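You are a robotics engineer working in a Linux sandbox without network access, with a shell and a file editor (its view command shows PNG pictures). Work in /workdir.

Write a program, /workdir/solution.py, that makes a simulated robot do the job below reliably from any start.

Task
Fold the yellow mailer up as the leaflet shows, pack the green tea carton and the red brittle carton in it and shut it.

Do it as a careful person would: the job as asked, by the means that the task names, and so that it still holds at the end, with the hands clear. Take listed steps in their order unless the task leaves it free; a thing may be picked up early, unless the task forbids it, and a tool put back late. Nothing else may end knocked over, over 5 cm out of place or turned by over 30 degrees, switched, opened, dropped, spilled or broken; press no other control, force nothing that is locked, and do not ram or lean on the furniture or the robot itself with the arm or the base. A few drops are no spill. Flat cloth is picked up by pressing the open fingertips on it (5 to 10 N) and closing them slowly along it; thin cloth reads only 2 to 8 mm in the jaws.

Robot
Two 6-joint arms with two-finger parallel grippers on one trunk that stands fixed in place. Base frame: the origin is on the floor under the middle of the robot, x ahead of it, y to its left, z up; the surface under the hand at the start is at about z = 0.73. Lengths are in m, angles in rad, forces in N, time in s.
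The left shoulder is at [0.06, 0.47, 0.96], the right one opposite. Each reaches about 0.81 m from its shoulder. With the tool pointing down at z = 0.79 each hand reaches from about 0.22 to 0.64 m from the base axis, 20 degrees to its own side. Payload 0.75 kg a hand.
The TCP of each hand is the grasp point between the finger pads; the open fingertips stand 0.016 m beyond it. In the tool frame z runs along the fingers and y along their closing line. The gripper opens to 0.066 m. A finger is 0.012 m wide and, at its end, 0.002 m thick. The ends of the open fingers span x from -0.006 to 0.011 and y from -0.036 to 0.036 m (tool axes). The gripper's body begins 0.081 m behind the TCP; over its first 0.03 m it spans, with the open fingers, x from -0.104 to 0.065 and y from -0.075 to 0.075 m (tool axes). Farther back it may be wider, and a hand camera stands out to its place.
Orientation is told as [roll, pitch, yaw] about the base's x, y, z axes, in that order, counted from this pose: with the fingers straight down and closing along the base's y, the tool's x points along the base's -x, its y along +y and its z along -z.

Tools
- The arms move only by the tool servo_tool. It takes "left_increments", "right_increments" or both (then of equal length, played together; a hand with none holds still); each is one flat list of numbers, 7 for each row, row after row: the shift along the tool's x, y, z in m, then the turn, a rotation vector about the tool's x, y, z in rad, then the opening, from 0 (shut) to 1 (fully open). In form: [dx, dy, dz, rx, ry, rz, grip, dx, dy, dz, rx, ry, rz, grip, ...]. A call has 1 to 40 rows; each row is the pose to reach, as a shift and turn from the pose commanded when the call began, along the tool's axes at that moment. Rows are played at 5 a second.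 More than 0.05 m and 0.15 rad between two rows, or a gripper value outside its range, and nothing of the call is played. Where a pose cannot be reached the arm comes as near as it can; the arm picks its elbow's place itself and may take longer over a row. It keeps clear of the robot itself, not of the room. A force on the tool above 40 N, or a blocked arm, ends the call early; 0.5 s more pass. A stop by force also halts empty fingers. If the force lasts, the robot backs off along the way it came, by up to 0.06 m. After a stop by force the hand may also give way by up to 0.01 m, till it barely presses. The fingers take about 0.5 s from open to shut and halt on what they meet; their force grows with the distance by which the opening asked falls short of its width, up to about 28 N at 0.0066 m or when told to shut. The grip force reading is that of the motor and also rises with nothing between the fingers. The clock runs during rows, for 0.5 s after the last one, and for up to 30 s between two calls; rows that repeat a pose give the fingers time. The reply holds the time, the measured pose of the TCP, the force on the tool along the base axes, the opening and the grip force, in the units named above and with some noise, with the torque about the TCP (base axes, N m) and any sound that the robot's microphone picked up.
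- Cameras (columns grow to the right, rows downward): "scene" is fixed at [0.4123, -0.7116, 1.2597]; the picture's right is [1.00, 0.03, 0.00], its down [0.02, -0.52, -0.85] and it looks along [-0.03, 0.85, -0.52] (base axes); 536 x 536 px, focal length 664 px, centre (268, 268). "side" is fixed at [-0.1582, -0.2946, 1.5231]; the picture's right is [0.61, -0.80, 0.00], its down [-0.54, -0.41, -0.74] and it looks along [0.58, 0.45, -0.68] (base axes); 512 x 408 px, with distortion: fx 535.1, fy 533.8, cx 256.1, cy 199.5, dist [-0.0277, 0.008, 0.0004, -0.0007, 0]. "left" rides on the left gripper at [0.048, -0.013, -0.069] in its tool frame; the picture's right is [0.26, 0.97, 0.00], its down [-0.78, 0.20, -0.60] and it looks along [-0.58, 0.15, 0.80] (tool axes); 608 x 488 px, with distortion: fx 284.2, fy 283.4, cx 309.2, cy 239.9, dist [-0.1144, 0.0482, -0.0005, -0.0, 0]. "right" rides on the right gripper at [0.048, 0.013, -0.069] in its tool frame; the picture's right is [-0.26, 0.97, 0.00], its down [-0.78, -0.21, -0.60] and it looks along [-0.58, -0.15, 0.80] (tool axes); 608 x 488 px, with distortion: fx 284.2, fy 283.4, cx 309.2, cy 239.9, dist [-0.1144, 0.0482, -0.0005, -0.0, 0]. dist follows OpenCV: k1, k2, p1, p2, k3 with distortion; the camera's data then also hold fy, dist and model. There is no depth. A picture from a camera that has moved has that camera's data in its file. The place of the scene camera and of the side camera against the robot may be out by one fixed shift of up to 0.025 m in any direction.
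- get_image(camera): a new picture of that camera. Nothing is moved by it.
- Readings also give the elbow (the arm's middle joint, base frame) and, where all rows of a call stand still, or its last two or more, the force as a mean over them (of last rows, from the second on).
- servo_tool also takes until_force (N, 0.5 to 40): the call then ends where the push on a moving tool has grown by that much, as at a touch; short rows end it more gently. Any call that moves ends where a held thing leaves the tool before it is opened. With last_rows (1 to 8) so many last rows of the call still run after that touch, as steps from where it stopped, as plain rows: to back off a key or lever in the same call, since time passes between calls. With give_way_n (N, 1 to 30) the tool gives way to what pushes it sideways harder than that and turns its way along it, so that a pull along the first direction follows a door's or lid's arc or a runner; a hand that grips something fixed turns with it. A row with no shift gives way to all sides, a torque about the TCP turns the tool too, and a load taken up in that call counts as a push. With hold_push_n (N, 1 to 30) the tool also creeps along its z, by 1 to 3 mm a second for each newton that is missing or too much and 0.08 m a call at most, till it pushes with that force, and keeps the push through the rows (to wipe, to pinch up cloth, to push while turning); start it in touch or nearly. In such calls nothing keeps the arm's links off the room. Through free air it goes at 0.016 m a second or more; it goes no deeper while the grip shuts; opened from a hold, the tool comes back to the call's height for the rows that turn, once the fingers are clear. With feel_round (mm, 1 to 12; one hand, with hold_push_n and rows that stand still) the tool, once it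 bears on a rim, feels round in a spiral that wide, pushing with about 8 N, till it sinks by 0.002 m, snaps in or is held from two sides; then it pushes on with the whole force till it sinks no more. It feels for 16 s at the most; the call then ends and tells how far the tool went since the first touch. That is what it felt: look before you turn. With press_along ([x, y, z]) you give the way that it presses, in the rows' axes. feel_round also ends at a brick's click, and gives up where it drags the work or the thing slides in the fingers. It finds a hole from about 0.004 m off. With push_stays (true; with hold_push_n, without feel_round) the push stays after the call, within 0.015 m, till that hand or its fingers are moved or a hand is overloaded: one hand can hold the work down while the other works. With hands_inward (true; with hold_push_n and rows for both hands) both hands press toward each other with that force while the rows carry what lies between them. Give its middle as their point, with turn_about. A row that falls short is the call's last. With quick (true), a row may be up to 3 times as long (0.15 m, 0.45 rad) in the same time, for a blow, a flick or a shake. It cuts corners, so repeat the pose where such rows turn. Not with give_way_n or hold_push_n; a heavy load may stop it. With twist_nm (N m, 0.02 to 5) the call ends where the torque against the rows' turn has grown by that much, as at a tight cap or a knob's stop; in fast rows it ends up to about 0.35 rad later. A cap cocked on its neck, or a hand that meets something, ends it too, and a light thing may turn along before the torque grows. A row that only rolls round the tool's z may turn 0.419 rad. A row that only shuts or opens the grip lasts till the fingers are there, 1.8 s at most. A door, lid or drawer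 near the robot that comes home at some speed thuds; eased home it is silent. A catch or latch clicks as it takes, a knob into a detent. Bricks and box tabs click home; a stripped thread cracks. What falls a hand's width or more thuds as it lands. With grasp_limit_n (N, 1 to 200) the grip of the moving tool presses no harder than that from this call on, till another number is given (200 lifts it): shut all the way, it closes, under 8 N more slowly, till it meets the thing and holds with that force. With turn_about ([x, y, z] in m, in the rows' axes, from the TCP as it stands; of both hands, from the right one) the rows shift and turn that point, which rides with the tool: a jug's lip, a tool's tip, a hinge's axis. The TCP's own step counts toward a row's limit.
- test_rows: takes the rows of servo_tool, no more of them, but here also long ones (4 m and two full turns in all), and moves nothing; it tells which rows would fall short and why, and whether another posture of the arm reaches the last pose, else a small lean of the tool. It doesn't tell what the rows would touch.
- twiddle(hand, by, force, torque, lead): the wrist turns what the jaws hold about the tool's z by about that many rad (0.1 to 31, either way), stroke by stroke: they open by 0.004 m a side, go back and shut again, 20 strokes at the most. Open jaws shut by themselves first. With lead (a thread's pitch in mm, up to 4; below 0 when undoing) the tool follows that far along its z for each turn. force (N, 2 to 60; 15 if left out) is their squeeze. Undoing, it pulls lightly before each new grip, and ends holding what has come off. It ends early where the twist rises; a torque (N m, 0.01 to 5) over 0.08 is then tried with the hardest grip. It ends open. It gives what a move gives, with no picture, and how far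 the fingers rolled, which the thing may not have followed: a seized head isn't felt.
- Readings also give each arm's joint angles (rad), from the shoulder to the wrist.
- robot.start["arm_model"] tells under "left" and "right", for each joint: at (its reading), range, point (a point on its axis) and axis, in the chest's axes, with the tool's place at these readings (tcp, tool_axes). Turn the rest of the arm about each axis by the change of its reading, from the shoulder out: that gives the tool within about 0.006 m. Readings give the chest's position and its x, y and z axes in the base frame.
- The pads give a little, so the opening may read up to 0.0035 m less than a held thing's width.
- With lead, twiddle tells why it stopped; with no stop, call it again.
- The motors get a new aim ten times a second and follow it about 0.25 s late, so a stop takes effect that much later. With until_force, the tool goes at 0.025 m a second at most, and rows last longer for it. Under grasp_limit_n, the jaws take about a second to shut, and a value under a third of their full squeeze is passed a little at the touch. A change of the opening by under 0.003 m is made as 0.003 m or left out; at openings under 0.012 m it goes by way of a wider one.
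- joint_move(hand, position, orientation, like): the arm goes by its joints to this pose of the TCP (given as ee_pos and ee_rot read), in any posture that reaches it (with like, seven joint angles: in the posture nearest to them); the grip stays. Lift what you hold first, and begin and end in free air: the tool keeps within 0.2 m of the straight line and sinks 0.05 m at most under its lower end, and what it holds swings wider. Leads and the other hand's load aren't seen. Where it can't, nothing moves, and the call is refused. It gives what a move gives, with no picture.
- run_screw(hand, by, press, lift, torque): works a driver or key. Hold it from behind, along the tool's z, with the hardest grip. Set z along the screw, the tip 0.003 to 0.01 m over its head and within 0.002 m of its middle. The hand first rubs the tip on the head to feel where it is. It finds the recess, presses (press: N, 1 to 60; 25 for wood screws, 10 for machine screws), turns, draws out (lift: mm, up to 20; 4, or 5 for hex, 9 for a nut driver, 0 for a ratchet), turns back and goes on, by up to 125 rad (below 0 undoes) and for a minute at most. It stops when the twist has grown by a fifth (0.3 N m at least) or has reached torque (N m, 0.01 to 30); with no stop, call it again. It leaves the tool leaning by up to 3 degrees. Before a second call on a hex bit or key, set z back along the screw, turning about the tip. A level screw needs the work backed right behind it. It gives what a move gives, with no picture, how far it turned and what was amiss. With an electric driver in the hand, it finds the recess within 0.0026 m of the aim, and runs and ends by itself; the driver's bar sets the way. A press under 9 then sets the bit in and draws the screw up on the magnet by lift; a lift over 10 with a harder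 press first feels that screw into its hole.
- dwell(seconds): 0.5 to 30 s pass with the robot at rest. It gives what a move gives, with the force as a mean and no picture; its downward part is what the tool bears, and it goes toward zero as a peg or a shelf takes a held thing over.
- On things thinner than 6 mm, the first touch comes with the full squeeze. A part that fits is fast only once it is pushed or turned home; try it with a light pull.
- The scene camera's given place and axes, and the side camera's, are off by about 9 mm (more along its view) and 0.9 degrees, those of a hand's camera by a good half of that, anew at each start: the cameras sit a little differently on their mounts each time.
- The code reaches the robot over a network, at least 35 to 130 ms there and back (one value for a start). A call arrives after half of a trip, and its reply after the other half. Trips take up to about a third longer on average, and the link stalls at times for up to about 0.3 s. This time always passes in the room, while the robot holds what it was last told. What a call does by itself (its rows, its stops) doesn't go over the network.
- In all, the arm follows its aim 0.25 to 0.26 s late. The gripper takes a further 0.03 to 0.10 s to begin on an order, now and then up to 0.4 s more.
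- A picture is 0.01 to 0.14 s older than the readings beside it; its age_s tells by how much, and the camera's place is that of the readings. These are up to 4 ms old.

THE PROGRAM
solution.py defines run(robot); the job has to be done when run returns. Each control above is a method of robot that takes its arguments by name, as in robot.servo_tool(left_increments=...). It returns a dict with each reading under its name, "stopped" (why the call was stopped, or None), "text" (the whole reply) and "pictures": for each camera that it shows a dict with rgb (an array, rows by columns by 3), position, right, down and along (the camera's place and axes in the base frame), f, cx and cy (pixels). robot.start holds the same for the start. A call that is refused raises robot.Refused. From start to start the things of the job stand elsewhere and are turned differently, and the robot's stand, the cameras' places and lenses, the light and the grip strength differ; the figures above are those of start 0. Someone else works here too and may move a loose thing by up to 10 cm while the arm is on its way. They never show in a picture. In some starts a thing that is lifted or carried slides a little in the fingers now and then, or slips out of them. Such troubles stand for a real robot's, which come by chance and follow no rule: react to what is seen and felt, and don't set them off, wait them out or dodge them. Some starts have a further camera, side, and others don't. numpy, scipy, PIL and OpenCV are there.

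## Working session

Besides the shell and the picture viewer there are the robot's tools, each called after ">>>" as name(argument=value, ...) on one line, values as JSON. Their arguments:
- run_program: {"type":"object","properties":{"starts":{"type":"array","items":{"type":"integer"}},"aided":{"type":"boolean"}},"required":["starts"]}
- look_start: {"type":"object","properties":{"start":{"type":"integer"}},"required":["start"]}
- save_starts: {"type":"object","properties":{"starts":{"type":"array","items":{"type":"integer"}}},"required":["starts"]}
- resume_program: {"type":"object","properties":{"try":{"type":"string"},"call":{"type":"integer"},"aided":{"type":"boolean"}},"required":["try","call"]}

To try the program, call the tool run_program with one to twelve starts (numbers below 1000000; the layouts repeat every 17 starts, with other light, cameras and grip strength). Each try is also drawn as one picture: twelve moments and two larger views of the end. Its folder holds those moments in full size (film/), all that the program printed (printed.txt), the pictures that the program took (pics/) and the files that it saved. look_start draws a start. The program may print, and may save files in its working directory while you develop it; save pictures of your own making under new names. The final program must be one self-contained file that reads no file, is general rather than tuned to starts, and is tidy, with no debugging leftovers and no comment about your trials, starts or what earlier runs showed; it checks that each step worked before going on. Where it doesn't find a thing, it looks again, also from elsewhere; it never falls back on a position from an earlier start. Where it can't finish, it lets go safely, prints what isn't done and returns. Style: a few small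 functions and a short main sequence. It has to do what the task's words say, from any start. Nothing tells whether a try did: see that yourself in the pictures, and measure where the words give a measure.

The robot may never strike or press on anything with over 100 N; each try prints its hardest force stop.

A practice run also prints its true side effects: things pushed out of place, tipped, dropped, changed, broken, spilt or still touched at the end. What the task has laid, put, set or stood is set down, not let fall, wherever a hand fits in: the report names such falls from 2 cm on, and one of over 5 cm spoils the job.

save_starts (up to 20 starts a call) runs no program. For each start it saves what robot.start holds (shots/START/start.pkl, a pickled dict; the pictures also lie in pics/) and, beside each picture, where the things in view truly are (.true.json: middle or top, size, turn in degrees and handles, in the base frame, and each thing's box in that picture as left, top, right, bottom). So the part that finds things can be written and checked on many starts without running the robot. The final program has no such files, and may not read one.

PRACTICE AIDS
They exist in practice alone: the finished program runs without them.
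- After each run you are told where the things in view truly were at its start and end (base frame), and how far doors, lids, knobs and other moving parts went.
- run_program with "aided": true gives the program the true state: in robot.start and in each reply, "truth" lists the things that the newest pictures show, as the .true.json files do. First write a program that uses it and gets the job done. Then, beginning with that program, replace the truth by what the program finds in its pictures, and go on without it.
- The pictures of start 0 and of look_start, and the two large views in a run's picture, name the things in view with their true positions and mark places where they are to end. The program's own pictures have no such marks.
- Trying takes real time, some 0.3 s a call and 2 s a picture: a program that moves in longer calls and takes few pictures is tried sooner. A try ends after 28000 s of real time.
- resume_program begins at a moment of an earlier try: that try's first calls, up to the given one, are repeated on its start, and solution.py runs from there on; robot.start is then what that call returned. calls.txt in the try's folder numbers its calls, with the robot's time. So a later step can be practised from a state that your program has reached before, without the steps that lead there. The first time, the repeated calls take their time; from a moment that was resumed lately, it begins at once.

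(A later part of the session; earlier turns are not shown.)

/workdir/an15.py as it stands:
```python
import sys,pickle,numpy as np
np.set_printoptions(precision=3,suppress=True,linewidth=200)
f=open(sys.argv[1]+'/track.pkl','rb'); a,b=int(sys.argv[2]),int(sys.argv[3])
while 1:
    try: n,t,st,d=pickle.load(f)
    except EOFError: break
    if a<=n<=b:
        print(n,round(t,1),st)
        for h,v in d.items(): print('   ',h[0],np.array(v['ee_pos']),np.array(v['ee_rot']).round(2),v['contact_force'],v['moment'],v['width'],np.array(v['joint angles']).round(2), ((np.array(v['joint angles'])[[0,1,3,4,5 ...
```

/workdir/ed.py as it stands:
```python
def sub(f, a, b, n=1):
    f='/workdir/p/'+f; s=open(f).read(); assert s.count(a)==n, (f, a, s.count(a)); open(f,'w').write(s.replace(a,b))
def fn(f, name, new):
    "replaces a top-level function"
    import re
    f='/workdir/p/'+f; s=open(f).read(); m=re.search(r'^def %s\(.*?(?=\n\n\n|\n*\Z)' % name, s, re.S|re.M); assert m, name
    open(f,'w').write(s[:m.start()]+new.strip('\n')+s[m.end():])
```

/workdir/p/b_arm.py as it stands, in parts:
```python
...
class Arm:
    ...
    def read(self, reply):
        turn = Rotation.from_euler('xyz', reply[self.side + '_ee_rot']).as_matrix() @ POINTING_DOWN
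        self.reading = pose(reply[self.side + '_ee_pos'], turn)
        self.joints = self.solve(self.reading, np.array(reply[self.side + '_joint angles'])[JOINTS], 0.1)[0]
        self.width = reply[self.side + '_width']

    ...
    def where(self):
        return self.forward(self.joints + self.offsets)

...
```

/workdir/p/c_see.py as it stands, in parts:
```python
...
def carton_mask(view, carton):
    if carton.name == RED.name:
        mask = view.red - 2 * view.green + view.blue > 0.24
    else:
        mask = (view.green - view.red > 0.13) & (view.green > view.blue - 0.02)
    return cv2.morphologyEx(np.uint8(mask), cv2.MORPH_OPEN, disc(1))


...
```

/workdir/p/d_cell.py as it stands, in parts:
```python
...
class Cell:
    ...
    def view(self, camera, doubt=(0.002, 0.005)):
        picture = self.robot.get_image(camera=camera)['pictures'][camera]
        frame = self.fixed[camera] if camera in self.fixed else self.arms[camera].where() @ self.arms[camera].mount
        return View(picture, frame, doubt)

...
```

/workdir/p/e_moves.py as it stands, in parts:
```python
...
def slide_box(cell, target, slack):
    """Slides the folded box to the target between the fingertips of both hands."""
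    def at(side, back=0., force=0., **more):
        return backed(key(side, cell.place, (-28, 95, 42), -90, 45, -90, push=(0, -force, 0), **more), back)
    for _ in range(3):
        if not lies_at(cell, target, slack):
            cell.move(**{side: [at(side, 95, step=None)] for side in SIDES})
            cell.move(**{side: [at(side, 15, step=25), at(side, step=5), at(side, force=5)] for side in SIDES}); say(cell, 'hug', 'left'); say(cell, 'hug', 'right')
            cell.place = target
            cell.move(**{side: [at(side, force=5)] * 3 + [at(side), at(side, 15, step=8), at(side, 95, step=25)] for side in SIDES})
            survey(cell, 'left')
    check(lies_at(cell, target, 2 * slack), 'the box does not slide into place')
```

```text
truly, parts that move: yellow mailer left lid wing turns from 90 (shut) to 0 (open) degrees: -0 at the start, -23.9 to 56.8 on the way, 3.1 at the end; yellow mailer right wall top turns from 90 (shut) to 0 (open) degrees: 0 at the start, -0.5 to 90.3 on the way, 89.3 at the end; yellow mailer right outer wall turns from 90 (shut) to 0 (open) degrees: -0 at the start, -0 to 90.4 on the way, 89.6 at the end; yellow mailer right inner wall turns from 90 (shut) to 0 (open) degrees: 0 at the start, 0 to 108.3 on the way, 90.1 at the end; yellow mailer left back ear turns from 90 (shut) to 0 (open) degrees: 0 at the start, -9.4 to 156.9 on the way, 89.5 at the end; yellow mailer right front ear turns from 90 (shut) to 0 (open) degrees: -0 at the start, -34.7 to 146.2 on the way, 89.5 at the end; yellow mailer right back ear turns from 90 (shut) to 0 (open) degrees: 0 at the start, -9.4 to 157.2 on the way, 89.5 at the end; yellow mailer left wall top turns from 90 (shut) to 0 (open) degrees: 0 at the start, 0 to 88.7 on the way, 87.8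 at the end

start 67: the program ran to its end; ended at 791 s after 484 calls; force stops 0; side effects: none; picture: runs/054_start67/film.png
truly, at the start (base frame, m): yellow mailer middle [0.319, 0.116, 0.731], turned -104.0 degrees; green tea carton middle [0.356, 0.515, 0.739], turned 146.0 degrees; yellow mailer inside top [0.323, 0.115, 0.733], turned -104.0 degrees; red brittle carton middle [0.37, -0.18, 0.738], turned -123.0 degrees; yellow mailer right outer wall middle [0.288, -0.006, 0.731], turned to -0.0 degrees (shut 90.0, open 0.0); yellow mailer right wall top middle [0.279, -0.041, 0.731], turned to 0.0 degrees (shut 90.0, open 0.0); yellow mailer right inner wall middle [0.27, -0.075, 0.731], turned to 0.0 degrees (shut 90.0, open 0.0); yellow mailer right back ear middle [0.375, -0.017, 0.731], turned to 0.0 degrees (shut 90.0, open 0.0); yellow mailer right front ear middle [0.205, 0.026, 0.731], turned to -0.0 degrees (shut 90.0, open 0.0); yellow mailer back wall middle [0.405, 0.094, 0.731], turned to -0.0 degrees (shut 90.0, open 0.0); yellow mailer front wall middle [0.233, 0.138, 0.731], turned to 0.0 degrees (shut 90.0, open 0.0); yellow mailer right lid wing middle [0.464, -0.031, 0.731], turned to 0.0 degrees (shut 90.0, open 0.0); yellow mailer lid middle [0.49, 0.072, 0.731], turned to -0.0 degrees (shut 90.0, open 0.0); yellow mailer left inner wall middle [0.368, 0.307, 0.731], turned to 0.0 degrees (shut 90.0, open 0.0); yellow mailer left outer wall middle [0.35, 0.238, 0.731], turned to -0.0 degrees (shut 90.0, open 0.0); yellow mailer left wall top middle [0.359, 0.273, 0.731], turned to 0.0 degrees (shut 90.0, open 0.0)
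truly, at the end (base frame, m): yellow mailer middle [0.39, 0.031, 0.731], turned -89.0 degrees; green tea carton middle [0.385, 0.029, 0.742], turned 92.0 degrees; yellow mailer inside top [0.394, 0.031, 0.733], turned -89.0 degrees; red brittle carton middle [0.376, 0.039, 0.76], turned 91.0 degrees; yellow mailer right lid wing middle [0.449, -0.075, 0.852], turned to -0.0 degrees (shut 90.0, open 0.0); yellow mailer right wall top middle [0.391, -0.06, 0.797], turned to 89.0 degrees (shut 90.0, open 0.0); yellow mailer tuck flap middle [0.448, 0.031, 0.935], turned to 0.0 degrees (shut 90.0, open 0.0); yellow mailer right front ear middle [0.359, -0.06, 0.763], turned to 89.5 degrees (shut 90.0, open 0.0); yellow mailer right outer wall middle [0.391, -0.063, 0.764], turned to 89.6 degrees (shut 90.0, open 0.0); yellow mailer right inner wall middle [0.391, -0.056, 0.765], turned to 90.4 degrees (shut 90.0, open 0.0); yellow mailer right back ear middle [0.422, -0.059, 0.763], turned to 89.5 degrees (shut 90.0, open 0.0); yellow mailer lid middle [0.447, 0.031, 0.851], turned to -0.3 degrees (shut 90.0, open 0.0); yellow mailer left lid wing middle [0.445, 0.137, 0.852], turned to 1.8 degrees (shut 90.0, open 0.0); yellow mailer front wall middle [0.333, 0.03, 0.764], turned to 89.5 degrees (shut 90.0, open 0.0); yellow mailer back wall middle [0.446, 0.031, 0.764], turned to 89.5 degrees (shut 90.0, open 0.0); yellow mailer left wall top middle [0.388, 0.121, 0.797], turned to 88.3 degrees (shut 90.0, open 0.0)
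truly, parts that move: yellow mailer right outer wall turns from 90 (shut) to 0 (open) degrees: -0 at the start, -0 to 90.4 on the way, 89.6 at the end; yellow mailer right wall top turns from 90 (shut) to 0 (open) degrees: 0 at the start, -0.5 to 89.8 on the way, 89 at the end; yellow mailer right inner wall turns from 90 (shut) to 0 (open) degrees: 0 at the start, 0 to 107.4 on the way, 90.4 at the end; yellow mailer right back ear turns from 90 (shut) to 0 (open) degrees: 0 at the start, -11.8 to 154.4 on the way, 89.5 at the end; yellow mailer right front ear turns from 90 (shut) to 0 (open) degrees: -0 at the start, -27.9 to 150 on the way, 89.5 at the end; yellow mailer back wall turns from 90 (shut) to 0 (open) degrees: -0 at the start, -0 to 141.8 on the way, 89.5 at the end; yellow mailer front wall turns from 90 (shut) to 0 (open) degrees: 0 at the start, 0 to 147 on the way, 89.5 at the end; yellow mailer right lid wing turns from 90 (shut) to 0 (open) degrees: 0 at the start, 0 to 0 on the way, -0 at the end
```

```bash
cd /workdir; ./ov 054 | sed 's/the box does not slide into place/SLIDE/g' | cut -c1-260; ./lg 054_start52 9 9 | head -24; ./lg 054_start56 9 9 | head -14
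```

```text
== 51: [5] the back wall does not stand. (6:lt) (7:lt) (7:lt) (8:lt) [8] stopped in row 9 (right hand): the held thing left the tool; (8:lt) [8] the fingers have landed on something. [11] SLIDE. [11] SLIDE. [11] SLIDE. [11] SLIDE. [11] SLIDE. NOT DONE fold the
== 52: [9] SLIDE. [9] SLIDE. [9] SLIDE. [9] SLIDE. [9] SLIDE. NOT DONE pack the green carton
== 54: (9:lt) [9] stopped in row 7 (left hand): the held thing left the tool;  (9:lt) [11] SLIDE. [11] SLIDE. [11] SLIDE. [11] SLIDE. [11] SLIDE. NOT DONE fold the tuck flap
== 56: [2] stopped in row 22 (left hand): the force on the tool passed  [8] the red brittle carton is not in the fingers. [8] the mailer is not seen clearly. [8] the mailer is not seen clearly. [8] the mailer is not seen clearly. [8] the mailer is not seen cle
== 58: [3] the mailer does not slide into place. [5] the back wall does not stand. (6:lt) (9:lt) [9] stopped in row 22 (left hand): the held thing left the tool; (9:lt) [11] SLIDE. [11] SLIDE. [11] SLIDE. [11] SLIDE. [11] SLIDE. NOT DONE fold the tuck flap
== 59: [2] the green tea carton is not in the fingers. [11] SLIDE. [11] SLIDE. [11] SLIDE. [11] SLIDE. [11] SLIDE. NOT DONE fold the tuck flap
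== 61: [11] SLIDE. [11] SLIDE. [11] SLIDE. [11] SLIDE. [11] SLIDE. NOT DONE fold the tuck flap
== 62: (6:lt) [9] SLIDE. [9] SLIDE. [9] SLIDE. [9] SLIDE. [9] SLIDE. NOT DONE pack the green carton
== 63: [3] a pose is out of reach. [3] the mailer does not slide into place. [11] SLIDE. [11] SLIDE. [11] SLIDE. [11] SLIDE. [11] SLIDE. NOT DONE fold the tuck flap
== 65: (2:lt) [2] stopped in row 6 (left hand): the held thing left the tool;  (2:lt) [9] SLIDE. [9] SLIDE. [9] SLIDE. [9] SLIDE. [9] SLIDE. NOT DONE pack the green carton
== 66: (6:lt) [11] SLIDE. [11] SLIDE. [11] SLIDE. [11] SLIDE. [11] SLIDE. NOT DONE fold the tuck flap
== 67: [11] SLIDE. [11] SLIDE. [11] SLIDE. [11] SLIDE. [11] SLIDE. NOT DONE fold the tuck flap
## 9 pack the green carton
203 t456 hug err 3,3,-2 w0 F -4,10,4 | 385,114 4 | 
203 t456 hug err 5,-3,-1 w0 F -6,-14,4 | 385,114 4 | 
207   SEE 64 0.48 387,62,2 moved 32,2,2 vs -2,-1,1
209 t464 hug err 3,4,-2 w0 F -4,11,5 | 389,63 2 | 
209 t464 hug err 5,-3,-1 w0 F -3,-11,3 | 389,63 2 | 
213   SEE 67 0.48 387,60,2 moved 32,0,2 vs -2,-1,1
215 t472 hug err 3,4,-2 w0 F -4,9,4 | 389,61 1 | 
215 t472 hug err 4,-3,-1 w0 F -6,-12,3 | 389,61 1 | 
219   SEE 67 0.48 387,60,1 moved 32,0,1 vs -2,-1,0
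Trouble: the box does not slide into place.
219 t475 TROUBLE  | 389,61 1 | 
230   SEE 136 0.70 388,60,1 moved 1,-1,0 vs -1,-1,0
234   SEE 145 0.73 387,60,1 moved -1,0,0 vs -2,-1,0
236 t499 hug err 3,3,-2 w0 F -4,10,3 | 389,61 1 | 
236 t499 hug err 5,-4,-1 w0 F -5,-12,4 | 389,61 1 | 
240   SEE 66 0.48 387,61,1 moved 32,1,1 vs -2,0,0
242 t506 hug err 3,3,-2 w0 F -4,11,4 | 389,61 1 | 
242 t506 hug err 4,-3,-1 w0 F -3,-11,5 | 389,61 1 | 
246   SEE 65 0.48 386,60,1 moved 31,0,1 vs -3,-1,0
248 t514 hug err 3,4,-3 w0 F -4,10,4 | 389,61 1 | 
248 t514 hug err 4,-3,-1 w0 F -5,-12,4 | 389,61 1 | 
252   SEE 62 0.47 385,60,1 moved 30,0,1 vs -4,-1,0
Trouble: the box does not slide into place.
```

```bash
cd /workdir && ./lg 054_start56 2 2 | cut -c1-150; ./lg 054_start56 8 8 | head -12| cut -c1-150; ./lg 054_start59 2 2 | cut -c1-150; ./lg 054_start58 3 3 | grep -v drag | head -14 | cut -c1-150; ./lg 054_start63 3 3 | head -24 | cut -c1-190
```

```text
## 2 put the green carton aside
TEXT 66 ['stopped in row 22 (left hand): the force on the tool passed its limit at 60 N']
Trouble: stopped in row 22 (left hand): the force on the tool passed its limit at 60 N.
66 t74 TROUBLE  | 274,150 -32 | 
     anchored left 1,-1,2,-4,-12,-4
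     anchored right 0,1,-1,7,4,6
79   SEE 212 0.79 276,151,-32 moved 0,0,0 vs 2,1,0 
83   SEE 220 0.79 275,151,-32 moved -1,0,0 vs 1,1,0 
100 t110 gripped -15 err -4,-2,-2 w43 F -3,-1,2 | 274,150 -32 | 
     gre 241,528,730 -8 true 241,526,740 170 tilt 0
102 t114 set err 0,0,-2 w43 F -8,0,4 | 274,150 -32 | 
     gre 390,500,730 0 true 394,499,739 178 tilt 0
## 8 fetch the red carton
263 t523 gripped 14 err -1,-1,-3 w0 F -7,-5,3 | 390,118 -1 | 
     red 559,-135,730 -2 true 505,-59,738 -178 tilt 0
Trouble: the red brittle carton is not in the fingers.
263 t523 TROUBLE  | 390,118 -1 | 
274   SEE 156 0.70 391,119,-1 moved 1,1,0 vs 1,1,0
278   SEE 174 0.74 390,119,-1 moved -1,0,0 vs 0,1,0
285 t544 gripped 14 err 1,-1,-3 w42 F 1,-1,2 | 425,117 0 tilt 66 | 
     red 505,-56,730 0 true 506,-58,738 -179 tilt 0
288 t551 set err -1,-2,-3 w42 F 0,-1,4 | 425,117 0 tilt 66 | 
     red 335,-115,730 90 true 331,-117,738 -89 tilt 0
292   SEE -59 0.11 526,129,-79 moved 136,11,-79 vs 101,12,-79 BW 98(89)
## 2 put the green carton aside
47 t58 gripped 0 err -3,-1,-2 w0 F -1,0,1 | 325,131 -28 | 
     gre 441,428,730 12 true 528,387,739 11 tilt 0
Trouble: the green tea carton is not in the fingers.
47 t58 TROUBLE  | 325,131 -28 | 
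58   SEE 234 0.82 329,133,-27 moved 0,0,0 vs 4,2,1 
62   SEE 261 0.83 328,133,-28 moved -1,0,0 vs 3,2,0 
72 t86 gripped 0 err -3,0,-3 w43 F -4,1,3 | 325,131 -28 | 
     gre 530,390,730 -169 true 528,390,740 11 tilt 0
74 t94 set err -4,-2,-2 w43 F 0,0,5 | 325,131 -28 | 
     gre 390,500,730 0 true 380,498,739 -179 tilt 0
## 3 lift the lid
57   SEE 223 0.89 350,123,7 moved 20,3,7 vs -1,-2,0 
62   SEE 215 0.88 344,120,4 moved 19,2,6 vs -1,-2,0 
67   SEE 219 0.89 340,120,3 moved 15,1,5 vs -1,-2,0 
72   SEE 215 0.89 339,119,2 moved 14,-1,5 vs -1,-2,0 
Trouble: the mailer does not slide into place.
72 t92 TROUBLE  | 340,121 2 | 
83   SEE 234 0.87 339,120,2 moved 0,1,0 vs -1,-1,0 
87   SEE 242 0.85 339,120,2 moved 0,0,0 vs -1,-1,0 
92   SEE 215 0.89 337,119,2 moved 7,-1,2 vs -1,-2,0 
93 t119 hold err 2,0,3 w0 F 0,0,19 | 338,121 2 | 
97   SEE 95 0.75 337,119,2 moved 0,1,0 vs -1,-2,0 
98 t127 pried err -4,7,-9 w66 F -5,8,0 | 337,119 2 | LLW 40
102   SEE 111 0.75 337,118,2 moved 0,-2,1 vs 0,-1,0 LLW 14
## 3 lift the lid
     drag {'left': (85, 120), 'right': (-85, 120)}
TEXT 51 ["right hand out of reach, approached as far as the arm can: row 19 (row 19: the arm would meet the robot's body; short by 0.008 m and 0.0 rad)"]
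Trouble: a pose is out of reach.
51 t61 TROUBLE  | 360,117 8 tilt 1 | FW -5.9
     anchored left 0,0,0,6,1,-3
     anchored right 0,0,1,1,2,2
65   SEE 262 0.83 357,123,9 moved -63,-36,-25 vs -1,5,1 
70   SEE 279 0.84 357,122,9 moved 0,0,0 vs -1,4,1 
     drag {'left': (0, 130), 'right': (0, 130)}
76   SEE 232 0.85 342,121,5 moved 12,1,5 vs 0,5,1 
     drag {'left': (0, 130), 'right': (0, 130)}
82   SEE 234 0.85 342,120,4 moved 17,0,7 vs 0,5,1 
     drag {'left': (0, 130), 'right': (0, 130)}
88   SEE 232 0.84 341,120,4 moved 16,0,6 vs 0,5,1 
     drag {'left': (0, 130), 'right': (0, 130)}
94   SEE 235 0.85 340,119,3 moved 15,-1,5 vs 0,4,1 
Trouble: the mailer does not slide into place.
94 t111 TROUBLE  | 340,115 2 | FW 0.0
106   SEE 264 0.83 340,120,3 moved 0,0,0 vs 0,5,1 
111   SEE 272 0.84 339,119,3 moved -1,0,0 vs -1,4,1 
     drag {'left': (0, 130), 'right': (0, 130)}
117   SEE 239 0.85 339,119,3 moved 9,-1,3 vs -1,5,1 
     drag {'left': (0, 130), 'right': (0, 130)}
```

```bash
cd /workdir && for s in 51 52 54 56 58 59 61 62 63 65 66 67; do echo "$s: $(./lg 054_start$s 3 5 | grep -E "swung|over|pried" | sed -E 's/^[0-9]+ t[0-9]+ //; s/ F [-0-9,]+//; s/\| [0-9,]+ -?[0-9]+ \|//; s/ (L|R)(FE|BE)\?? -?[0-9.]+//g; s/ w-?[0-9]+ //' | tr '\n' ';')"; done | cut -c1-260; ./lg 054_start51 5 5 | cut -c1-150;  ./lg 054_start58 5 5 | cut -c1-150
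```

```text
51: pried err -2,4,-5 LLW 44;swung err 6,1,3 BW 89 LLW 0.6;over err -7,-5,5 FW 148;over err 7,4,3 BW 107 lid 0.1 LLW 2.2;over err 15,2,10 BW 141;
52: pried err -2,5,-6 LLW 43;swung err 4,-1,4 BW 90 LLW 2.8;over err -6,-5,4 FW 150;over err 13,2,10 BW 141 lid 0.5 LLW 2.3;
54: pried err -2,5,-6 LLW 42;swung err 5,-1,5 BW 91 LLW 2.1;over err -8,-6,5 FW 148;over err 14,2,11 BW 141 lid 0.5 LLW 2.4;
56: pried err -2,7,-8 LLW 40;swung err 4,-2,6 BW 89 LLW 1.2;over err -7,-6,4 FW 149;over err 13,2,10 BW 141 lid -0.2;
58: pried err -4,7,-9 LLW 40;swung err 4,-2,5 BW 90 LLW 1.1;over err -6,-5,5 FW 148;over err 8,4,2 BW 107 LLW 3.1;over err 10,3,6 BW 138;
59: pried err -2,6,-7 LLW 41;swung err 4,1,2 BW 87 LLW 0.3;over err -6,-6,4 FW 150;over err 14,1,10 BW 141 lid 0.6 LLW 1.7;
61: pried err -1,7,-7 LLW 40;swung err 3,-3,5 BW 88 LLW -0.1;over err -10,-7,4 FW 150;over err 7,3,6 BW 135 lid 0.2;
62: pried err -2,7,-8 LLW 38;swung err 4,-1,5 BW 90 LLW 1.5;over err -9,-7,5 FW 150;over err 14,3,10 BW 140 lid 0.2;
63: pried err -13,-16,-9 LLW 6.6;pried err -11,-7,-12 LLW 55;swung err 4,1,4 BW 90 LLW 2.4;over err -6,-4,4 FW 148;over err 12,3,10 BW 141 lid 0.4 LLW 3.4;
65: pried err -2,6,-7 LLW 40;swung err 3,0,4 BW 90 LLW 1.1;over err -7,-7,4 FW 152;over err 12,2,8 BW 139 lid -0.2;
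66: pried err -14,-13,-9 LLW 7.4;pried err -9,-9,-9 LLW 57;swung err 7,2,3 BW 90 LLW 3.0;over err -7,-5,4 FW 149;over err 14,2,11 BW 141 lid 0.3 LLW 3.5;
67: pried err -3,6,-7 LLW 42;swung err 4,0,4 BW 89 LLW 0.5;over err -7,-5,4 FW 147;over err 13,2,10 BW 142 lid? -0.4;
## 5 raise the back wall
     drag {'left': (0, 130), 'right': (0, 130)}
120   SEE 238 0.87 380,119,0 moved 3,-1,0 vs 1,-1,0 
121 t222 hold err 3,-1,4 w66 F -3,-5,29 | 380,121 0 | FW 86 LFE -14 RFE -14
123 t237 over err 7,4,3 w0 F 8,0,0 | 352,123 8 | BW 107 lid 0.1 LLW 2.2
127   SEE 143 0.70 351,121,9 moved -29,2,9 vs 1,-2,0 BW 53(107)
Trouble: the back wall does not stand.
127 t244 TROUBLE  | 350,123 9 | 
138   SEE 250 0.84 350,121,9 moved 0,-1,0 vs 0,-1,0 
142   SEE 286 0.86 349,121,9 moved -1,0,0 vs -1,-1,0 
     drag {'left': (0, 130), 'right': (0, 130)}
147   SEE 225 0.87 376,117,3 moved -1,-3,3 vs 0,0,1 
148 t274 hold err 4,-1,4 w66 F -6,-8,31 | 377,119 2 | BW? 52
150 t288 over err 15,2,10 w0 F 8,-1,2 | 376,120 3 | BW 141 LBE -9.4 RBE -9.4
154   SEE 171 0.72 377,118,3 moved 1,2,0 vs 1,-2,0 BW 80(141)
## 5 raise the back wall
139 t230 hold err 3,3,4 w66 F 3,2,24 | 378,122 2 | FW 86 LFE -13 RFE -13
142 t249 over err 8,4,2 w0 F 9,0,0 | 351,125 11 | BW 107 LLW 3.1
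146   SEE 129 0.68 350,123,11 moved -26,4,9 vs 0,-2,0 BW 53(107)
Trouble: the back wall does not stand.
146 t256 TROUBLE  | 350,125 11 | 
157   SEE 219 0.86 349,123,11 moved -1,0,0 vs -1,-2,0 
161   SEE 272 0.85 349,123,11 moved 0,0,0 vs -1,-2,0 
     drag {'left': (0, 130), 'right': (0, 130)}
166   SEE 232 0.87 372,118,3 moved -5,-2,3 vs -1,-2,0 
167 t287 hold err 4,2,4 w66 F 1,-1,25 | 374,121 3 | BW? 53
169 t301 over err 10,3,6 w0 F 9,-1,1 | 365,122 6 | BW 138 LBE -4.6 RBE -4.6
173   SEE 149 0.72 362,120,7 moved -9,2,3 vs -1,-2,0 BW 77(138)
```

```bash
cd /workdir && sed -n '52,68p' runs/054_start56/calls.txt | cut -c1-110; python3 an15.py runs/054_start56 50 67 | cut -c1-220
```

```text
52 55.6 s get_image
53 60.2 s servo_tool
54 60.3 s get_image
55 60.4 s get_image
56 60.5 s get_image
57 64.2 s servo_tool
58 64.3 s get_image
59 64.4 s get_image
60 66.0 s servo_tool
61 66.1 s get_image
62 66.2 s get_image
63 69.0 s servo_tool
64 69.0 s get_image
65 69.2 s get_image
66 74.3 s servo_tool
67 75.7 s servo_tool
68 76.9 s servo_tool
53 60.2 None
    l [0.243 0.505 0.822] [-0.01  0.26 -0.15] [1.1, -0.4, 3.5] [-0.07, 0.07, -0.05] 0.066 [-0.12  0.01  0.    2.51 -0.08  0.87 -0.21] [ 1. -6.  3. -0.  9. -1.]
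    r [ 0.559 -0.139  0.855] [ 0.01 -0.23 -0.04] [5.3, 4.2, -2.3] [-0.05, 0.07, -0.07] 0.0484 [ 0.63  0.86  0.    0.92 -0.14  1.18  0.71] [-1.  1. -8. -1.  4.  5.]
57 64.2 None
    l [0.396 0.454 0.918] [-0.37  0.05  1.48] [0.0, 1.2, -4.0] [0.11, 0.1, -0.12] 0.066 [ 0.   -0.16  0.    2.29  0.13  0.65  1.4 ] [ -5. -11.  -0.   9.   2.  -8.]
    r [ 0.558 -0.138  0.856] [ 0.02 -0.23 -0.04] [5.2, 4.4, -1.7] [-0.06, 0.02, -0.07] 0.0484 [ 0.63  0.86  0.    0.92 -0.14  1.18  0.71] [-1. -0. -8. -1.  3.  5.]
60 66.0 None
    l [0.297 0.502 0.919] [-0.37  0.04  1.48] [4.8, -1.1, -0.1] [0.03, -0.03, 0.09] 0.066 [-0.28 -0.49  0.    2.58  0.26  0.74  1.04] [ -2. -10.  -6.   2.  13.  -0.]
    r [ 0.558 -0.138  0.856] [ 0.02 -0.24 -0.04] [5.7, 4.4, -1.1] [-0.01, -0.04, -0.05] 0.0484 [ 0.63  0.86  0.    0.92 -0.14  1.18  0.71] [-1. -0. -8. -1.  3.  5.]
63 69.0 None
    l [0.495 0.306 0.915] [-0.35  0.05  1.48] [-7.1, 3.5, 0.2] [-0.06, -0.02, -0.06] 0.066 [ 0.38  0.24  0.    1.8  -0.07  0.76  1.91] [-4. -4.  2. -0. -2. -3.]
    r [ 0.559 -0.138  0.856] [ 0.02 -0.24 -0.04] [5.1, 3.5, -2.8] [-0.03, 0.06, -0.07] 0.0484 [ 0.63  0.86  0.    0.92 -0.14  1.18  0.71] [-1. -2. -8. -1.  3.  5.]
66 74.3 stopped in row 22 (left hand): the force on the tool passed its limit at 60 N (the readings are from after the stop); the commanded pose is now the measured one
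    l [0.24  0.505 0.764] [ 0.01  0.26 -0.05] [0.8, -1.6, 5.7] [0.32, -0.03, 0.03] 0.0623 [-0.13  0.24  0.    2.54 -0.09  0.62 -0.1 ] [  4. -55.   9.   2.  56.   6.]
    r [ 0.558 -0.139  0.857] [ 0.01 -0.23 -0.04] [-3.2, -2.5, -0.7] [0.1, -0.04, 0.01] 0.0484 [ 0.63  0.86  0.    0.92 -0.14  1.18  0.71] [ 1. -4. -8. -1.  8.  5.]
67 75.7 None
    l [0.24  0.505 0.764] [ 0.01  0.26 -0.05] [-0.3, -1.0, 4.7] [0.16, -0.09, 0.06] 0.0657 [-0.13  0.24  0.    2.54 -0.1   0.62 -0.1 ] [-0. -1. -1.  1.  3. -1.]
    r [ 0.558 -0.139  0.858] [ 0.01 -0.23 -0.04] [-3.6, -1.7, -0.7] [0.1, -0.04, 0.02] 0.0484 [ 0.63  0.86  0.    0.92 -0.14  1.18  0.71] [ 1. -2.  2.  1. -1.  0.]
```

```bash
cd /workdir && ls runs/054_start56/pics | grep png | sed -n '20,60p' | tr '\n' ' '; cat mont.py; grep -n get_image runs/054_start56/calls.txt | awk -F: '{print NR":"$2}' | sed -n '28,60p' | awk '{printf "%s ", $1}'
```

```text
028_right.png 029_scene.png 030_side.png 031_right.png 032_scene.png 033_right.png 034_scene.png 036_right.png 044_right.png 045_scene.png 046_left.png 047_scene.png 049_left.png 050_scene.png 052_left.png 053_scene.png 055_left.png 056_scene.png 057_left.png 058_scene.png 060_left.png 061_left.png 062_scene.png 064_left.png 065_scene.png 067_left.png 068_scene.png 070_left.png 071_scene.png 086_left.png 087_right.png 088_scene.png 090_left.png 091_right.png 092_scene.png 093_left.png 094_scene.png 096_left.png 097_scene.png 099_left.png 100_scene.png import sys, cv2, numpy as np
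def mont(ims, cols, scale=1.0, labels=None):
    h=max(i.shape[0] for i in ims); w=max(i.shape[1] for i in ims)
    rows=(len(ims)+cols-1)//cols
    M=np.zeros((rows*h,cols*w,3),np.uint8)
    for k,i in enumerate(ims):
        i=i.copy()
        if labels: cv2.putText(i,str(labels[k]),(5,25),0,0.7,(0,255,255),2)
        M[k//cols*h:k//cols*h+i.shape[0],k%cols*w:k%cols*w+i.shape[1]]=i
    if scale!=1: M=cv2.resize(M,None,fx=scale,fy=scale,interpolation=cv2.INTER_AREA if scale<1 else cv2.INTER_CUBIC)
    return M
if __name__=='__main__':
    out,cols,scale=sys.argv[1],int(sys.argv[2]),float(sys.argv[3])
    fs=sys.argv[4:]
    cv2.imwrite(out,mont([cv2.imread(f) for f in fs],cols,scale,['/'.join(f.split('/')[-3:])[-28:] for f in fs]))
28:43 29:44 30:46 31:47 32:49 33:50 34:51 35:52 36:54 37:55 38:56 39:58 40:59 41:61 42:62 43:64 44:65 45:77 46:78 47:79 48:81 49:82 50:83 51:84 52:85 53:87 54:88 55:90 56:91 57:93 58:94 59:95 60:96 
```

```bash
cd /workdir && d=runs/054_start56/pics; python3 mont.py v/a.png 4 0.5 $d/049_left.png $d/055_left.png $d/057_left.png $d/058_scene.png $d/060_left.png $d/061_left.png $d/064_left.png $d/070_left.png
```

```text
(no output)
```

View /workdir/v/a.png

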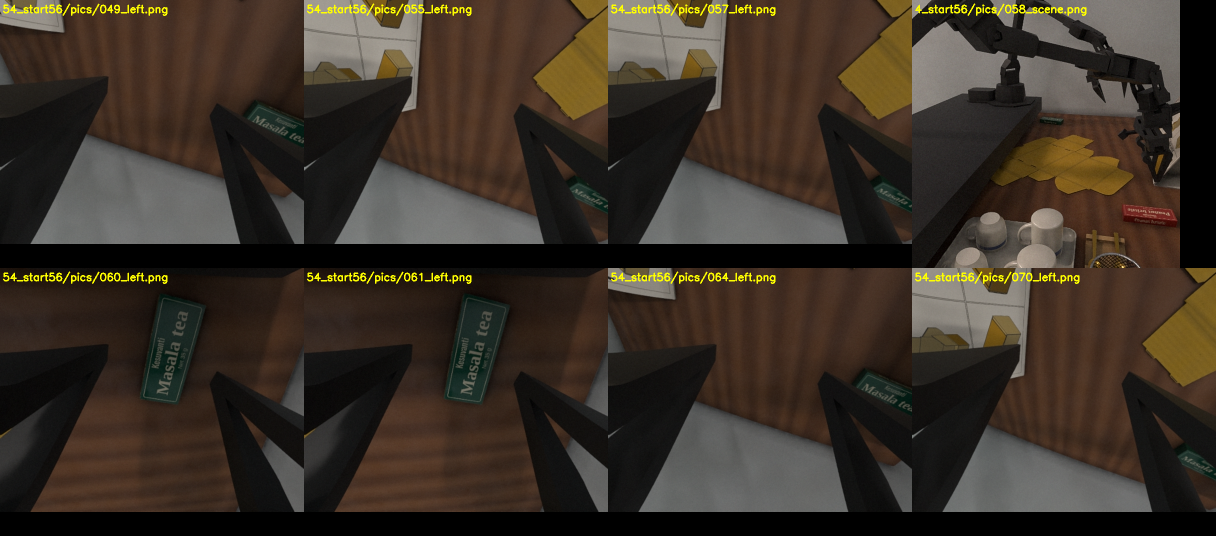

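```bash
cd /workdir && sed -n 1,75p p/c_see.py; python3 - <<'EOF'
import cv2, numpy as np
for n,pts in (('060',[(300,230),(345,85),(385,120),(320,150),(250,200),(450,120)]),('049',[(520,225),(600,280),(400,200)])):
    im=cv2.GaussianBlur(cv2.imread(f'/workdir/runs/054_start56/pics/{n}_left.png')[:,:,::-1].astype(float),(0,0),1.5)
    print(n,[im[y,x].round().tolist() for x,y in pts])
EOF
```

```text
# ---------------------------------------------------------------- seeing the mailer

NAMES = list(PANELS)
Edges = namedtuple('Edges', 'panel points outward joins')
Fit = namedtuple('Fit', 'score share place angles cameras information')


def lineage(name):
    return lineage(PANELS[name].parent) + [name] if name else []


def sides_of(outline):
    """Start, end and outward normal of each side of an outline."""
    starts = np.array(outline, float)
    ends = np.roll(starts, -1, axis=0)
    turning = np.sign(np.sum(starts[:, 0] * ends[:, 1] - starts[:, 1] * ends[:, 0]))
    return starts, ends, unit(ends - starts)[:, ::-1] * (turning, -turning)


def make_edges(spacing=4):
    """Points along the panels' outlines and the floor's slots, with the panel that each is joined to."""
    slots = [[(a * 18, b * 84.3), (a * 41.3, b * 84.3), (a * 41.3, b * 89.2), (a * 18, b * 89.2)]
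             for a in (1, -1) for b in (1, -1)]
    loops = [(index, panel.outline, 1) for index, panel in enumerate(PANELS.values())] + [(0, slot, -1) for slot in slots]
    found = []
    for index, outline, sign in loops:
        for start, end, normal in zip(*sides_of(outline)):
            count = int(np.linalg.norm(end - start) / spacing)
            for point in start + np.outer((np.arange(count) + 0.5) / max(count, 1), end - start):
                beyond = [other for other, panel in enumerate(PANELS.values())
                          if cv2.pointPolygonTest(np.float32(panel.outline), tuple(point + 0.7 * normal), False) > 0]
                joins = -2 if sign < 0 else beyond[0] if beyond else -1
                found.append((index, np.r_[point, BOARD / 2] / 1000, np.r_[sign * normal, 0], joins))
    return Edges(*map(np.array, zip(*found)))


EDGES = make_edges()
HULLS = [sides_of(cv2.convexHull(np.float32(panel.outline))[:, 0] / 1000) for panel in PANELS.values()]
HANGS_ON = np.array([[crease in lineage(name) for crease in CREASES] for name in NAMES])


def first_hit(frames, eye, points):
    """Along the ray to each point: how far behind the point the first panel lies, and which it is."""
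    parts = np.full((len(NAMES), len(points)), np.inf)
    for name, frame in frames.items():
        index = NAMES.index(name)
        starts, _, normals = HULLS[index]
        origin, rays = apply(inv(frame), eye), (points - eye) @ frame[:3, :3]
        part = (BOARD / 2000 - origin[2]) / (rays[:, 2] + 1e-12)
        spots = origin[:2] + part[:, None] * rays[:, :2]
        inside = (spots @ normals.T < np.sum(starts * normals, axis=1)).all(axis=1) & (part > 0)
        parts[index, inside] = part[inside]
    behind = (parts.min(axis=0) - 1) * np.linalg.norm(points - eye, axis=1)
    return behind, np.where(np.isfinite(behind), parts.argmin(axis=0), -3)


def disc(radius):
    return cv2.getStructuringElement(cv2.MORPH_ELLIPSE, (2 * radius + 1, 2 * radius + 1))


class View:
    """A picture, what its pixels show, the pose of its camera and the doubt in that pose."""

    def __init__(self, picture, frame, doubt):
        self.frame, self.doubt = frame, np.repeat(doubt, 3)
        self.focal = np.array([picture['f'], picture.get('fy', picture['f'])])
        self.centre, self.distortion = np.array([picture['cx'], picture['cy']]), picture.get('dist', [0] * 5)
        rgb = np.float32(picture['rgb'])
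        smooth = cv2.GaussianBlur(rgb, (0, 0), 1.2)
        self.red, self.green, self.blue = np.moveaxis(smooth / (smooth.sum(axis=2, keepdims=True) + 12), 2, 0)
        self.yellow = (self.green - self.blue > 0.17) & (self.red > self.green - 0.06)
        grey = np.uint8((np.abs(self.red - self.blue) < 0.11) & (np.abs(self.red - self.green) < 0.1))
        self.hidden = cv2.dilate(cv2.morphologyEx(grey, cv2.MORPH_OPEN, disc(5)), disc(4)) > 0
060 [[23.0, 43.0, 38.0], [26.0, 38.0, 35.0], [26.0, 38.0, 34.0], [56.0, 62.0, 55.0], [42.0, 32.0, 25.0], [42.0, 27.0, 17.0]]
049 [[29.0, 48.0, 42.0], [61.0, 67.0, 57.0], [69.0, 47.0, 33.0]]
```

```bash
cd /workdir && cat > /tmp/g.py <<'EOF'
import cv2, numpy as np, glob, sys
from multiprocessing import Pool
def disc(r): return cv2.getStructuringElement(cv2.MORPH_ELLIPSE,(2*r+1,2*r+1))
def one(d):
    out={}
    for cam in ('left','scene','side'):
        fs=sorted(glob.glob(f'{d}/pics/*_{cam}.png')); fs=fs[:18]+fs[18::4]
        casts=[];ins=[];outs=[];gb=[]
        for f in fs:
            s=cv2.GaussianBlur(np.float32(cv2.imread(f)[:,:,::-1]),(0,0),1.2); r,g,b=np.moveaxis(s/(s.sum(2,keepdims=True)+12),2,0)
            grey=(abs(r-b)<.11)&(abs(r-g)<.1); c=np.median((g-r)[grey]) if grey.sum()>500 else 0; casts.append(c)
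            m=cv2.morphologyEx(np.uint8((g-r-c>.1)&(g>b-.02)),cv2.MORPH_OPEN,disc(1))
            near=cv2.dilate(m,disc(25))>0
            e=cv2.erode(np.float32(np.where(g>b-.02,g-r-c,0)),disc(1))
            outs.append(e[~near].max())
            if m.sum()>150:
                h=cv2.fillConvexPoly(np.zeros_like(m),cv2.convexHull(np.argwhere(m)[:,::-1].astype('i4').copy()),1)
                if h.sum()<5*m.sum(): ins.append(np.percentile((g-r-c)[h>0],75)); gb.append(np.median((g-b)[m>0]))
        if fs: out[cam]=f'{cam} cast {np.min(casts):.2f}..{np.max(casts):.2f} in {np.min(ins) if ins else 0:.2f} gb {np.min(gb) if gb else 0:.2f} out {np.median(outs):.2f}/{np.max(outs):.2f}'
    return d[-2:]+' '+' | '.join(out.values())
print('\n'.join(Pool(6).map(one, sorted(glob.glob('/workdir/runs/05[34]_start*')))))
EOF
python3 /tmp/g.py
```

```text
34 left cast -0.03..-0.00 in 0.10 gb 0.09 out 0.04/0.09 | scene cast 0.00..0.01 in 0.19 gb 0.12 out 0.02/0.02 | side cast 0.00..0.01 in 0.13 gb 0.07 out 0.04/0.08
35 left cast -0.02..0.00 in 0.10 gb 0.07 out 0.06/0.09 | scene cast 0.01..0.01 in 0.08 gb 0.08 out 0.04/0.06 | side cast 0.01..0.01 in 0.12 gb 0.08 out 0.10/0.10
36 left cast -0.02..0.01 in 0.10 gb 0.06 out 0.04/0.08 | scene cast 0.01..0.01 in 0.16 gb 0.10 out 0.01/0.08 | side cast 0.02..0.02 in 0.00 gb 0.00 out 0.03/0.03
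37 left cast -0.01..0.01 in 0.11 gb 0.07 out 0.04/0.10 | scene cast -0.00..0.00 in 0.16 gb 0.08 out 0.04/0.08 | side cast 0.00..0.00 in 0.14 gb 0.10 out 0.08/0.08
38 left cast -0.03..-0.01 in 0.10 gb 0.08 out 0.05/0.10 | scene cast -0.02..-0.01 in 0.16 gb 0.12 out 0.02/0.03 | side cast 0.01..0.01 in 0.14 gb 0.08 out 0.03/0.04
39 left cast 0.00..0.02 in 0.10 gb 0.05 out 0.04/0.09 | scene cast 0.01..0.02 in 0.19 gb 0.10 out 0.02/0.04 | side cast 0.02..0.02 in 0.00 gb 0.00 out 0.06/0.08
41 left cast -0.00..0.02 in 0.09 gb 0.07 out 0.05/0.09 | scene cast 0.00..0.00 in 0.16 gb 0.11 out 0.05/0.07 | side cast 0.01..0.01 in -0.00 gb 0.08 out 0.05/0.06
42 left cast -0.01..0.01 in 0.11 gb 0.06 out 0.04/0.09 | scene cast -0.00..-0.00 in 0.14 gb 0.11 out 0.02/0.04 | side cast 0.02..0.02 in 0.00 gb 0.00 out 0.07/0.08
43 left cast -0.01..0.02 in 0.09 gb 0.07 out 0.05/0.09 | scene cast 0.02..0.02 in 0.14 gb 0.07 out 0.02/0.06 | side cast 0.02..0.02 in 0.14 gb 0.09 out 0.07/0.09
46 left cast -0.02..0.00 in 0.09 gb 0.07 out 0.06/0.10 | scene cast -0.00..-0.00 in 0.14 gb 0.11 out 0.04/0.06 | side cast 0.00..0.00 in 0.13 gb 0.08 out 0.02/0.03
48 left cast -0.01..0.01 in 0.09 gb 0.07 out 0.05/0.10 | scene cast 0.01..0.01 in 0.18 gb 0.10 out 0.02/0.09 | side cast 0.01..0.01 in 0.08 gb 0.09 out 0.09/0.09
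49 left cast -0.01..0.01 in 0.07 gb 0.07 out 0.06/0.09 | scene cast 0.02..0.02 in 0.13 gb 0.06 out 0.03/0.10 | side cast 0.01..0.01 in 0.14 gb 0.09 out 0.06/0.08
51 left cast -0.00..0.02 in 0.11 gb 0.04 out 0.06/0.10 | scene cast 0.02..0.02 in 0.17 gb 0.08 out 0.03/0.08 | side cast 0.03..0.03 in 0.00 gb 0.00 out 0.10/0.10
52 left cast -0.02..0.01 in 0.11 gb 0.07 out 0.06/0.10 | scene cast 0.01..0.01 in 0.00 gb 0.00 out 0.04/0.04 | side cast 0.04..0.04 in 0.00 gb 0.00 out 0.03/0.04
54 left cast -0.01..0.01 in 0.10 gb 0.08 out 0.05/0.10 | scene cast 0.00..0.00 in 0.18 gb 0.08 out 0.05/0.07 | side cast 0.00..0.00 in 0.13 gb 0.06 out 0.02/0.07
56 left cast -0.02..0.00 in 0.11 gb 0.05 out 0.04/0.09 | scene cast -0.02..-0.02 in 0.14 gb 0.14 out 0.03/0.06 | side cast 0.00..0.00 in 0.06 gb 0.09 out 0.07/0.09
58 left cast -0.01..0.01 in 0.09 gb 0.08 out 0.04/0.10 | scene cast 0.00..0.00 in 0.00 gb 0.00 out 0.07/0.10 | side cast 0.02..0.02 in 0.13 gb 0.09 out 0.09/0.10
59 left cast -0.03..-0.01 in 0.11 gb 0.06 out 0.06/0.10 | scene cast 0.01..0.02 in 0.15 gb 0.09 out 0.03/0.07 | side cast 0.01..0.01 in 0.07 gb 0.07 out 0.08/0.08
61 left cast -0.01..0.02 in 0.11 gb 0.07 out 0.04/0.10 | scene cast 0.01..0.01 in 0.19 gb 0.13 out 0.02/0.09 | side cast 0.02..0.02 in 0.12 gb 0.07 out 0.02/0.08
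62 left cast -0.01..0.01 in 0.11 gb 0.07 out 0.05/0.10 | scene cast -0.00..0.00 in 0.15 gb 0.12 out 0.06/0.09 | side cast 0.01..0.01 in 0.14 gb 0.08 out 0.02/0.08
63 left cast -0.01..0.01 in 0.09 gb 0.08 out 0.06/0.10 | scene cast 0.01..0.01 in 0.16 gb 0.11 out 0.04/0.09 | side cast 0.02..0.02 in 0.12 gb 0.06 out 0.03/0.07
65 left cast -0.03..-0.01 in 0.10 gb 0.08 out 0.03/0.10 | scene cast -0.06..-0.06 in 0.16 gb 0.15 out 0.02/0.09 | side cast -0.01..-0.01 in 0.14 gb 0.08 out 0.02/0.04
66 left cast -0.03..-0.01 in 0.11 gb 0.09 out 0.04/0.10 | scene cast 0.01..0.01 in 0.17 gb 0.12 out 0.04/0.06 | side cast 0.00..0.00 in 0.13 gb 0.08 out 0.02/0.05
67 left cast -0.02..0.00 in 0.10 gb 0.07 out 0.04/0.10 | scene cast 0.00..0.00 in 0.15 gb 0.09 out 0.03/0.08 | side cast 0.01..0.01 in 0.13 gb 0.07 out 0.05/0.08
```

```bash
cd /workdir && cat > /tmp/e1.py <<'EOF'
import sys; sys.path.insert(0,'/workdir')
from ed import *
sub('c_see.py', "(np.abs(self.red - self.green) < 0.1))", "(np.abs(self.red - self.green - 0.02) < 0.08))")
sub('c_see.py', "(view.green - view.red > 0.13) & (view.green > view.blue - 0.02)", "(view.green - view.red > 0.075) & (view.green > view.blue)")
EOF
python3 /tmp/e1.py; cat runs/054_start56/pics/060_left.json | head -c 600; cat > /tmp/g.py <<'EOF'
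import glob, json, sys
from multiprocessing import Pool
def load(d):
    g={}
    for f in ('a_geom','b_arm','c_see'): exec(open(f'/workdir/{d}/{f}.py').read(), g)
    return g
G=[load('bak/p054'), load('p')]; np=G[0]['np']; cv2=G[0]['cv2']
def one(d):
    out=[]; n=[0,0]; clusters={}
    for f in sorted(glob.glob(f'{d}/pics/*.png'))[:110]:
        if 'right' in f: continue
        p=json.load(open(f[:-3]+'json')); p=p.get('camera',p) if 'right' not in p else p; p['rgb']=cv2.imread(f)[:,:,::-1]
        r=[g['find_carton']([g['View'](p, g['camera_pose'](p), (.002,.005))], g['GREEN']) for g in G]
        for i in (0,1): n[i]+= r[i] is not None
        if r[0] is not None and r[1] is None: out.append('lost '+f[-13:-4])
        if r[1] is not None:
            k=next((k for k in clusters if np.linalg.norm(np.array(k)-r[1][:2,3]*1000)<60), tuple((r[1][:2,3]*1000).round().astype(int).tolist())); clusters[k]=clusters.get(k,0)+1
    return f"{d[-2:]} {n} {clusters} {out[:3]}"
print('\n'.join(Pool(8).map(one, sorted(glob.glob('/workdir/runs/054_start*')))))
EOF
python3 /tmp/g.py
```

```text
{"position": [0.2142, 0.4964, 0.8999], "right": [-0.1005, 0.9931, 0.0595], "down": [0.9234, 0.0708, 0.3773], "along": [0.3705, 0.0928, -0.9242], "f": 284.2, "cx": 309.2, "cy": 239.9, "fy": 283.4, "dist": [-0.1144, 0.0482, -0.0005, -0.0, 0], "model": "radial", "age_s": 0.042}51 [41, 44] {(312, 541): 17, (383, 518): 26, (275, -97): 1} ['lost /123_left', 'lost /131_left']
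52 [20, 42] {(552, 317): 16, (584, 463): 3, (398, 505): 23} []
54 [7, 45] {(490, 450): 23, (377, 493): 21, (383, 553): 1} []
56 [7, 30] {(222, 503): 23, (149, 503): 1, (389, 498): 6} []
58 [10, 27] {(484, 467): 9, (391, 505): 18} []
59 [25, 38] {(434, 437): 14, (518, 380): 7, (375, 497): 15, (398, 566): 2} []
61 [29, 44] {(394, 444): 18, (430, 528): 26} []
62 [9, 38] {(400, 459): 31, (370, 524): 7} ['lost /213_side']
63 [21, 52] {(396, 457): 47, (357, 503): 3, (426, -267): 1, (397, -197): 1} []
65 [13, 43] {(476, 461): 22, (383, 498): 21} []
66 [27, 48] {(328, 461): 10, (361, 594): 24, (403, 653): 13, (368, 534): 1} ['lost /008_left']
67 [4, 52] {(383, 536): 46, (329, 564): 5, (335, -265): 1} []
```

```bash
cd /workdir && cat >> /tmp/g.py <<'EOF'
EOF
sed -i "s|        if r\[1\] is not None:|        if r[1] is not None and (r[1][1,3]<.25 or r[1][1,3]>.62): out.insert(0,'odd '+f[-13:-4])\n        if r[1] is not None:|; s|054_start\*|054_start[56][1367]|" /tmp/g.py; python3 /tmp/g.py | cut -d'}' -f2
```

```text
 ['odd /100_left', 'lost /123_left', 'lost /131_left']
 []
 []
 ['odd /177_left', 'odd /168_left']
 ['odd 175_scene', 'odd 165_scene', 'odd 157_scene']
 ['odd /093_left']
```

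```bash
cd /workdir && d=runs/054_start; python3 mont.py v/a.png 4 0.5 ${d}51/pics/100_left.png ${d}63/pics/177_left.png ${d}67/pics/093_left.png ${d}66/pics/175_scene.png
```

```text
(no output)
```

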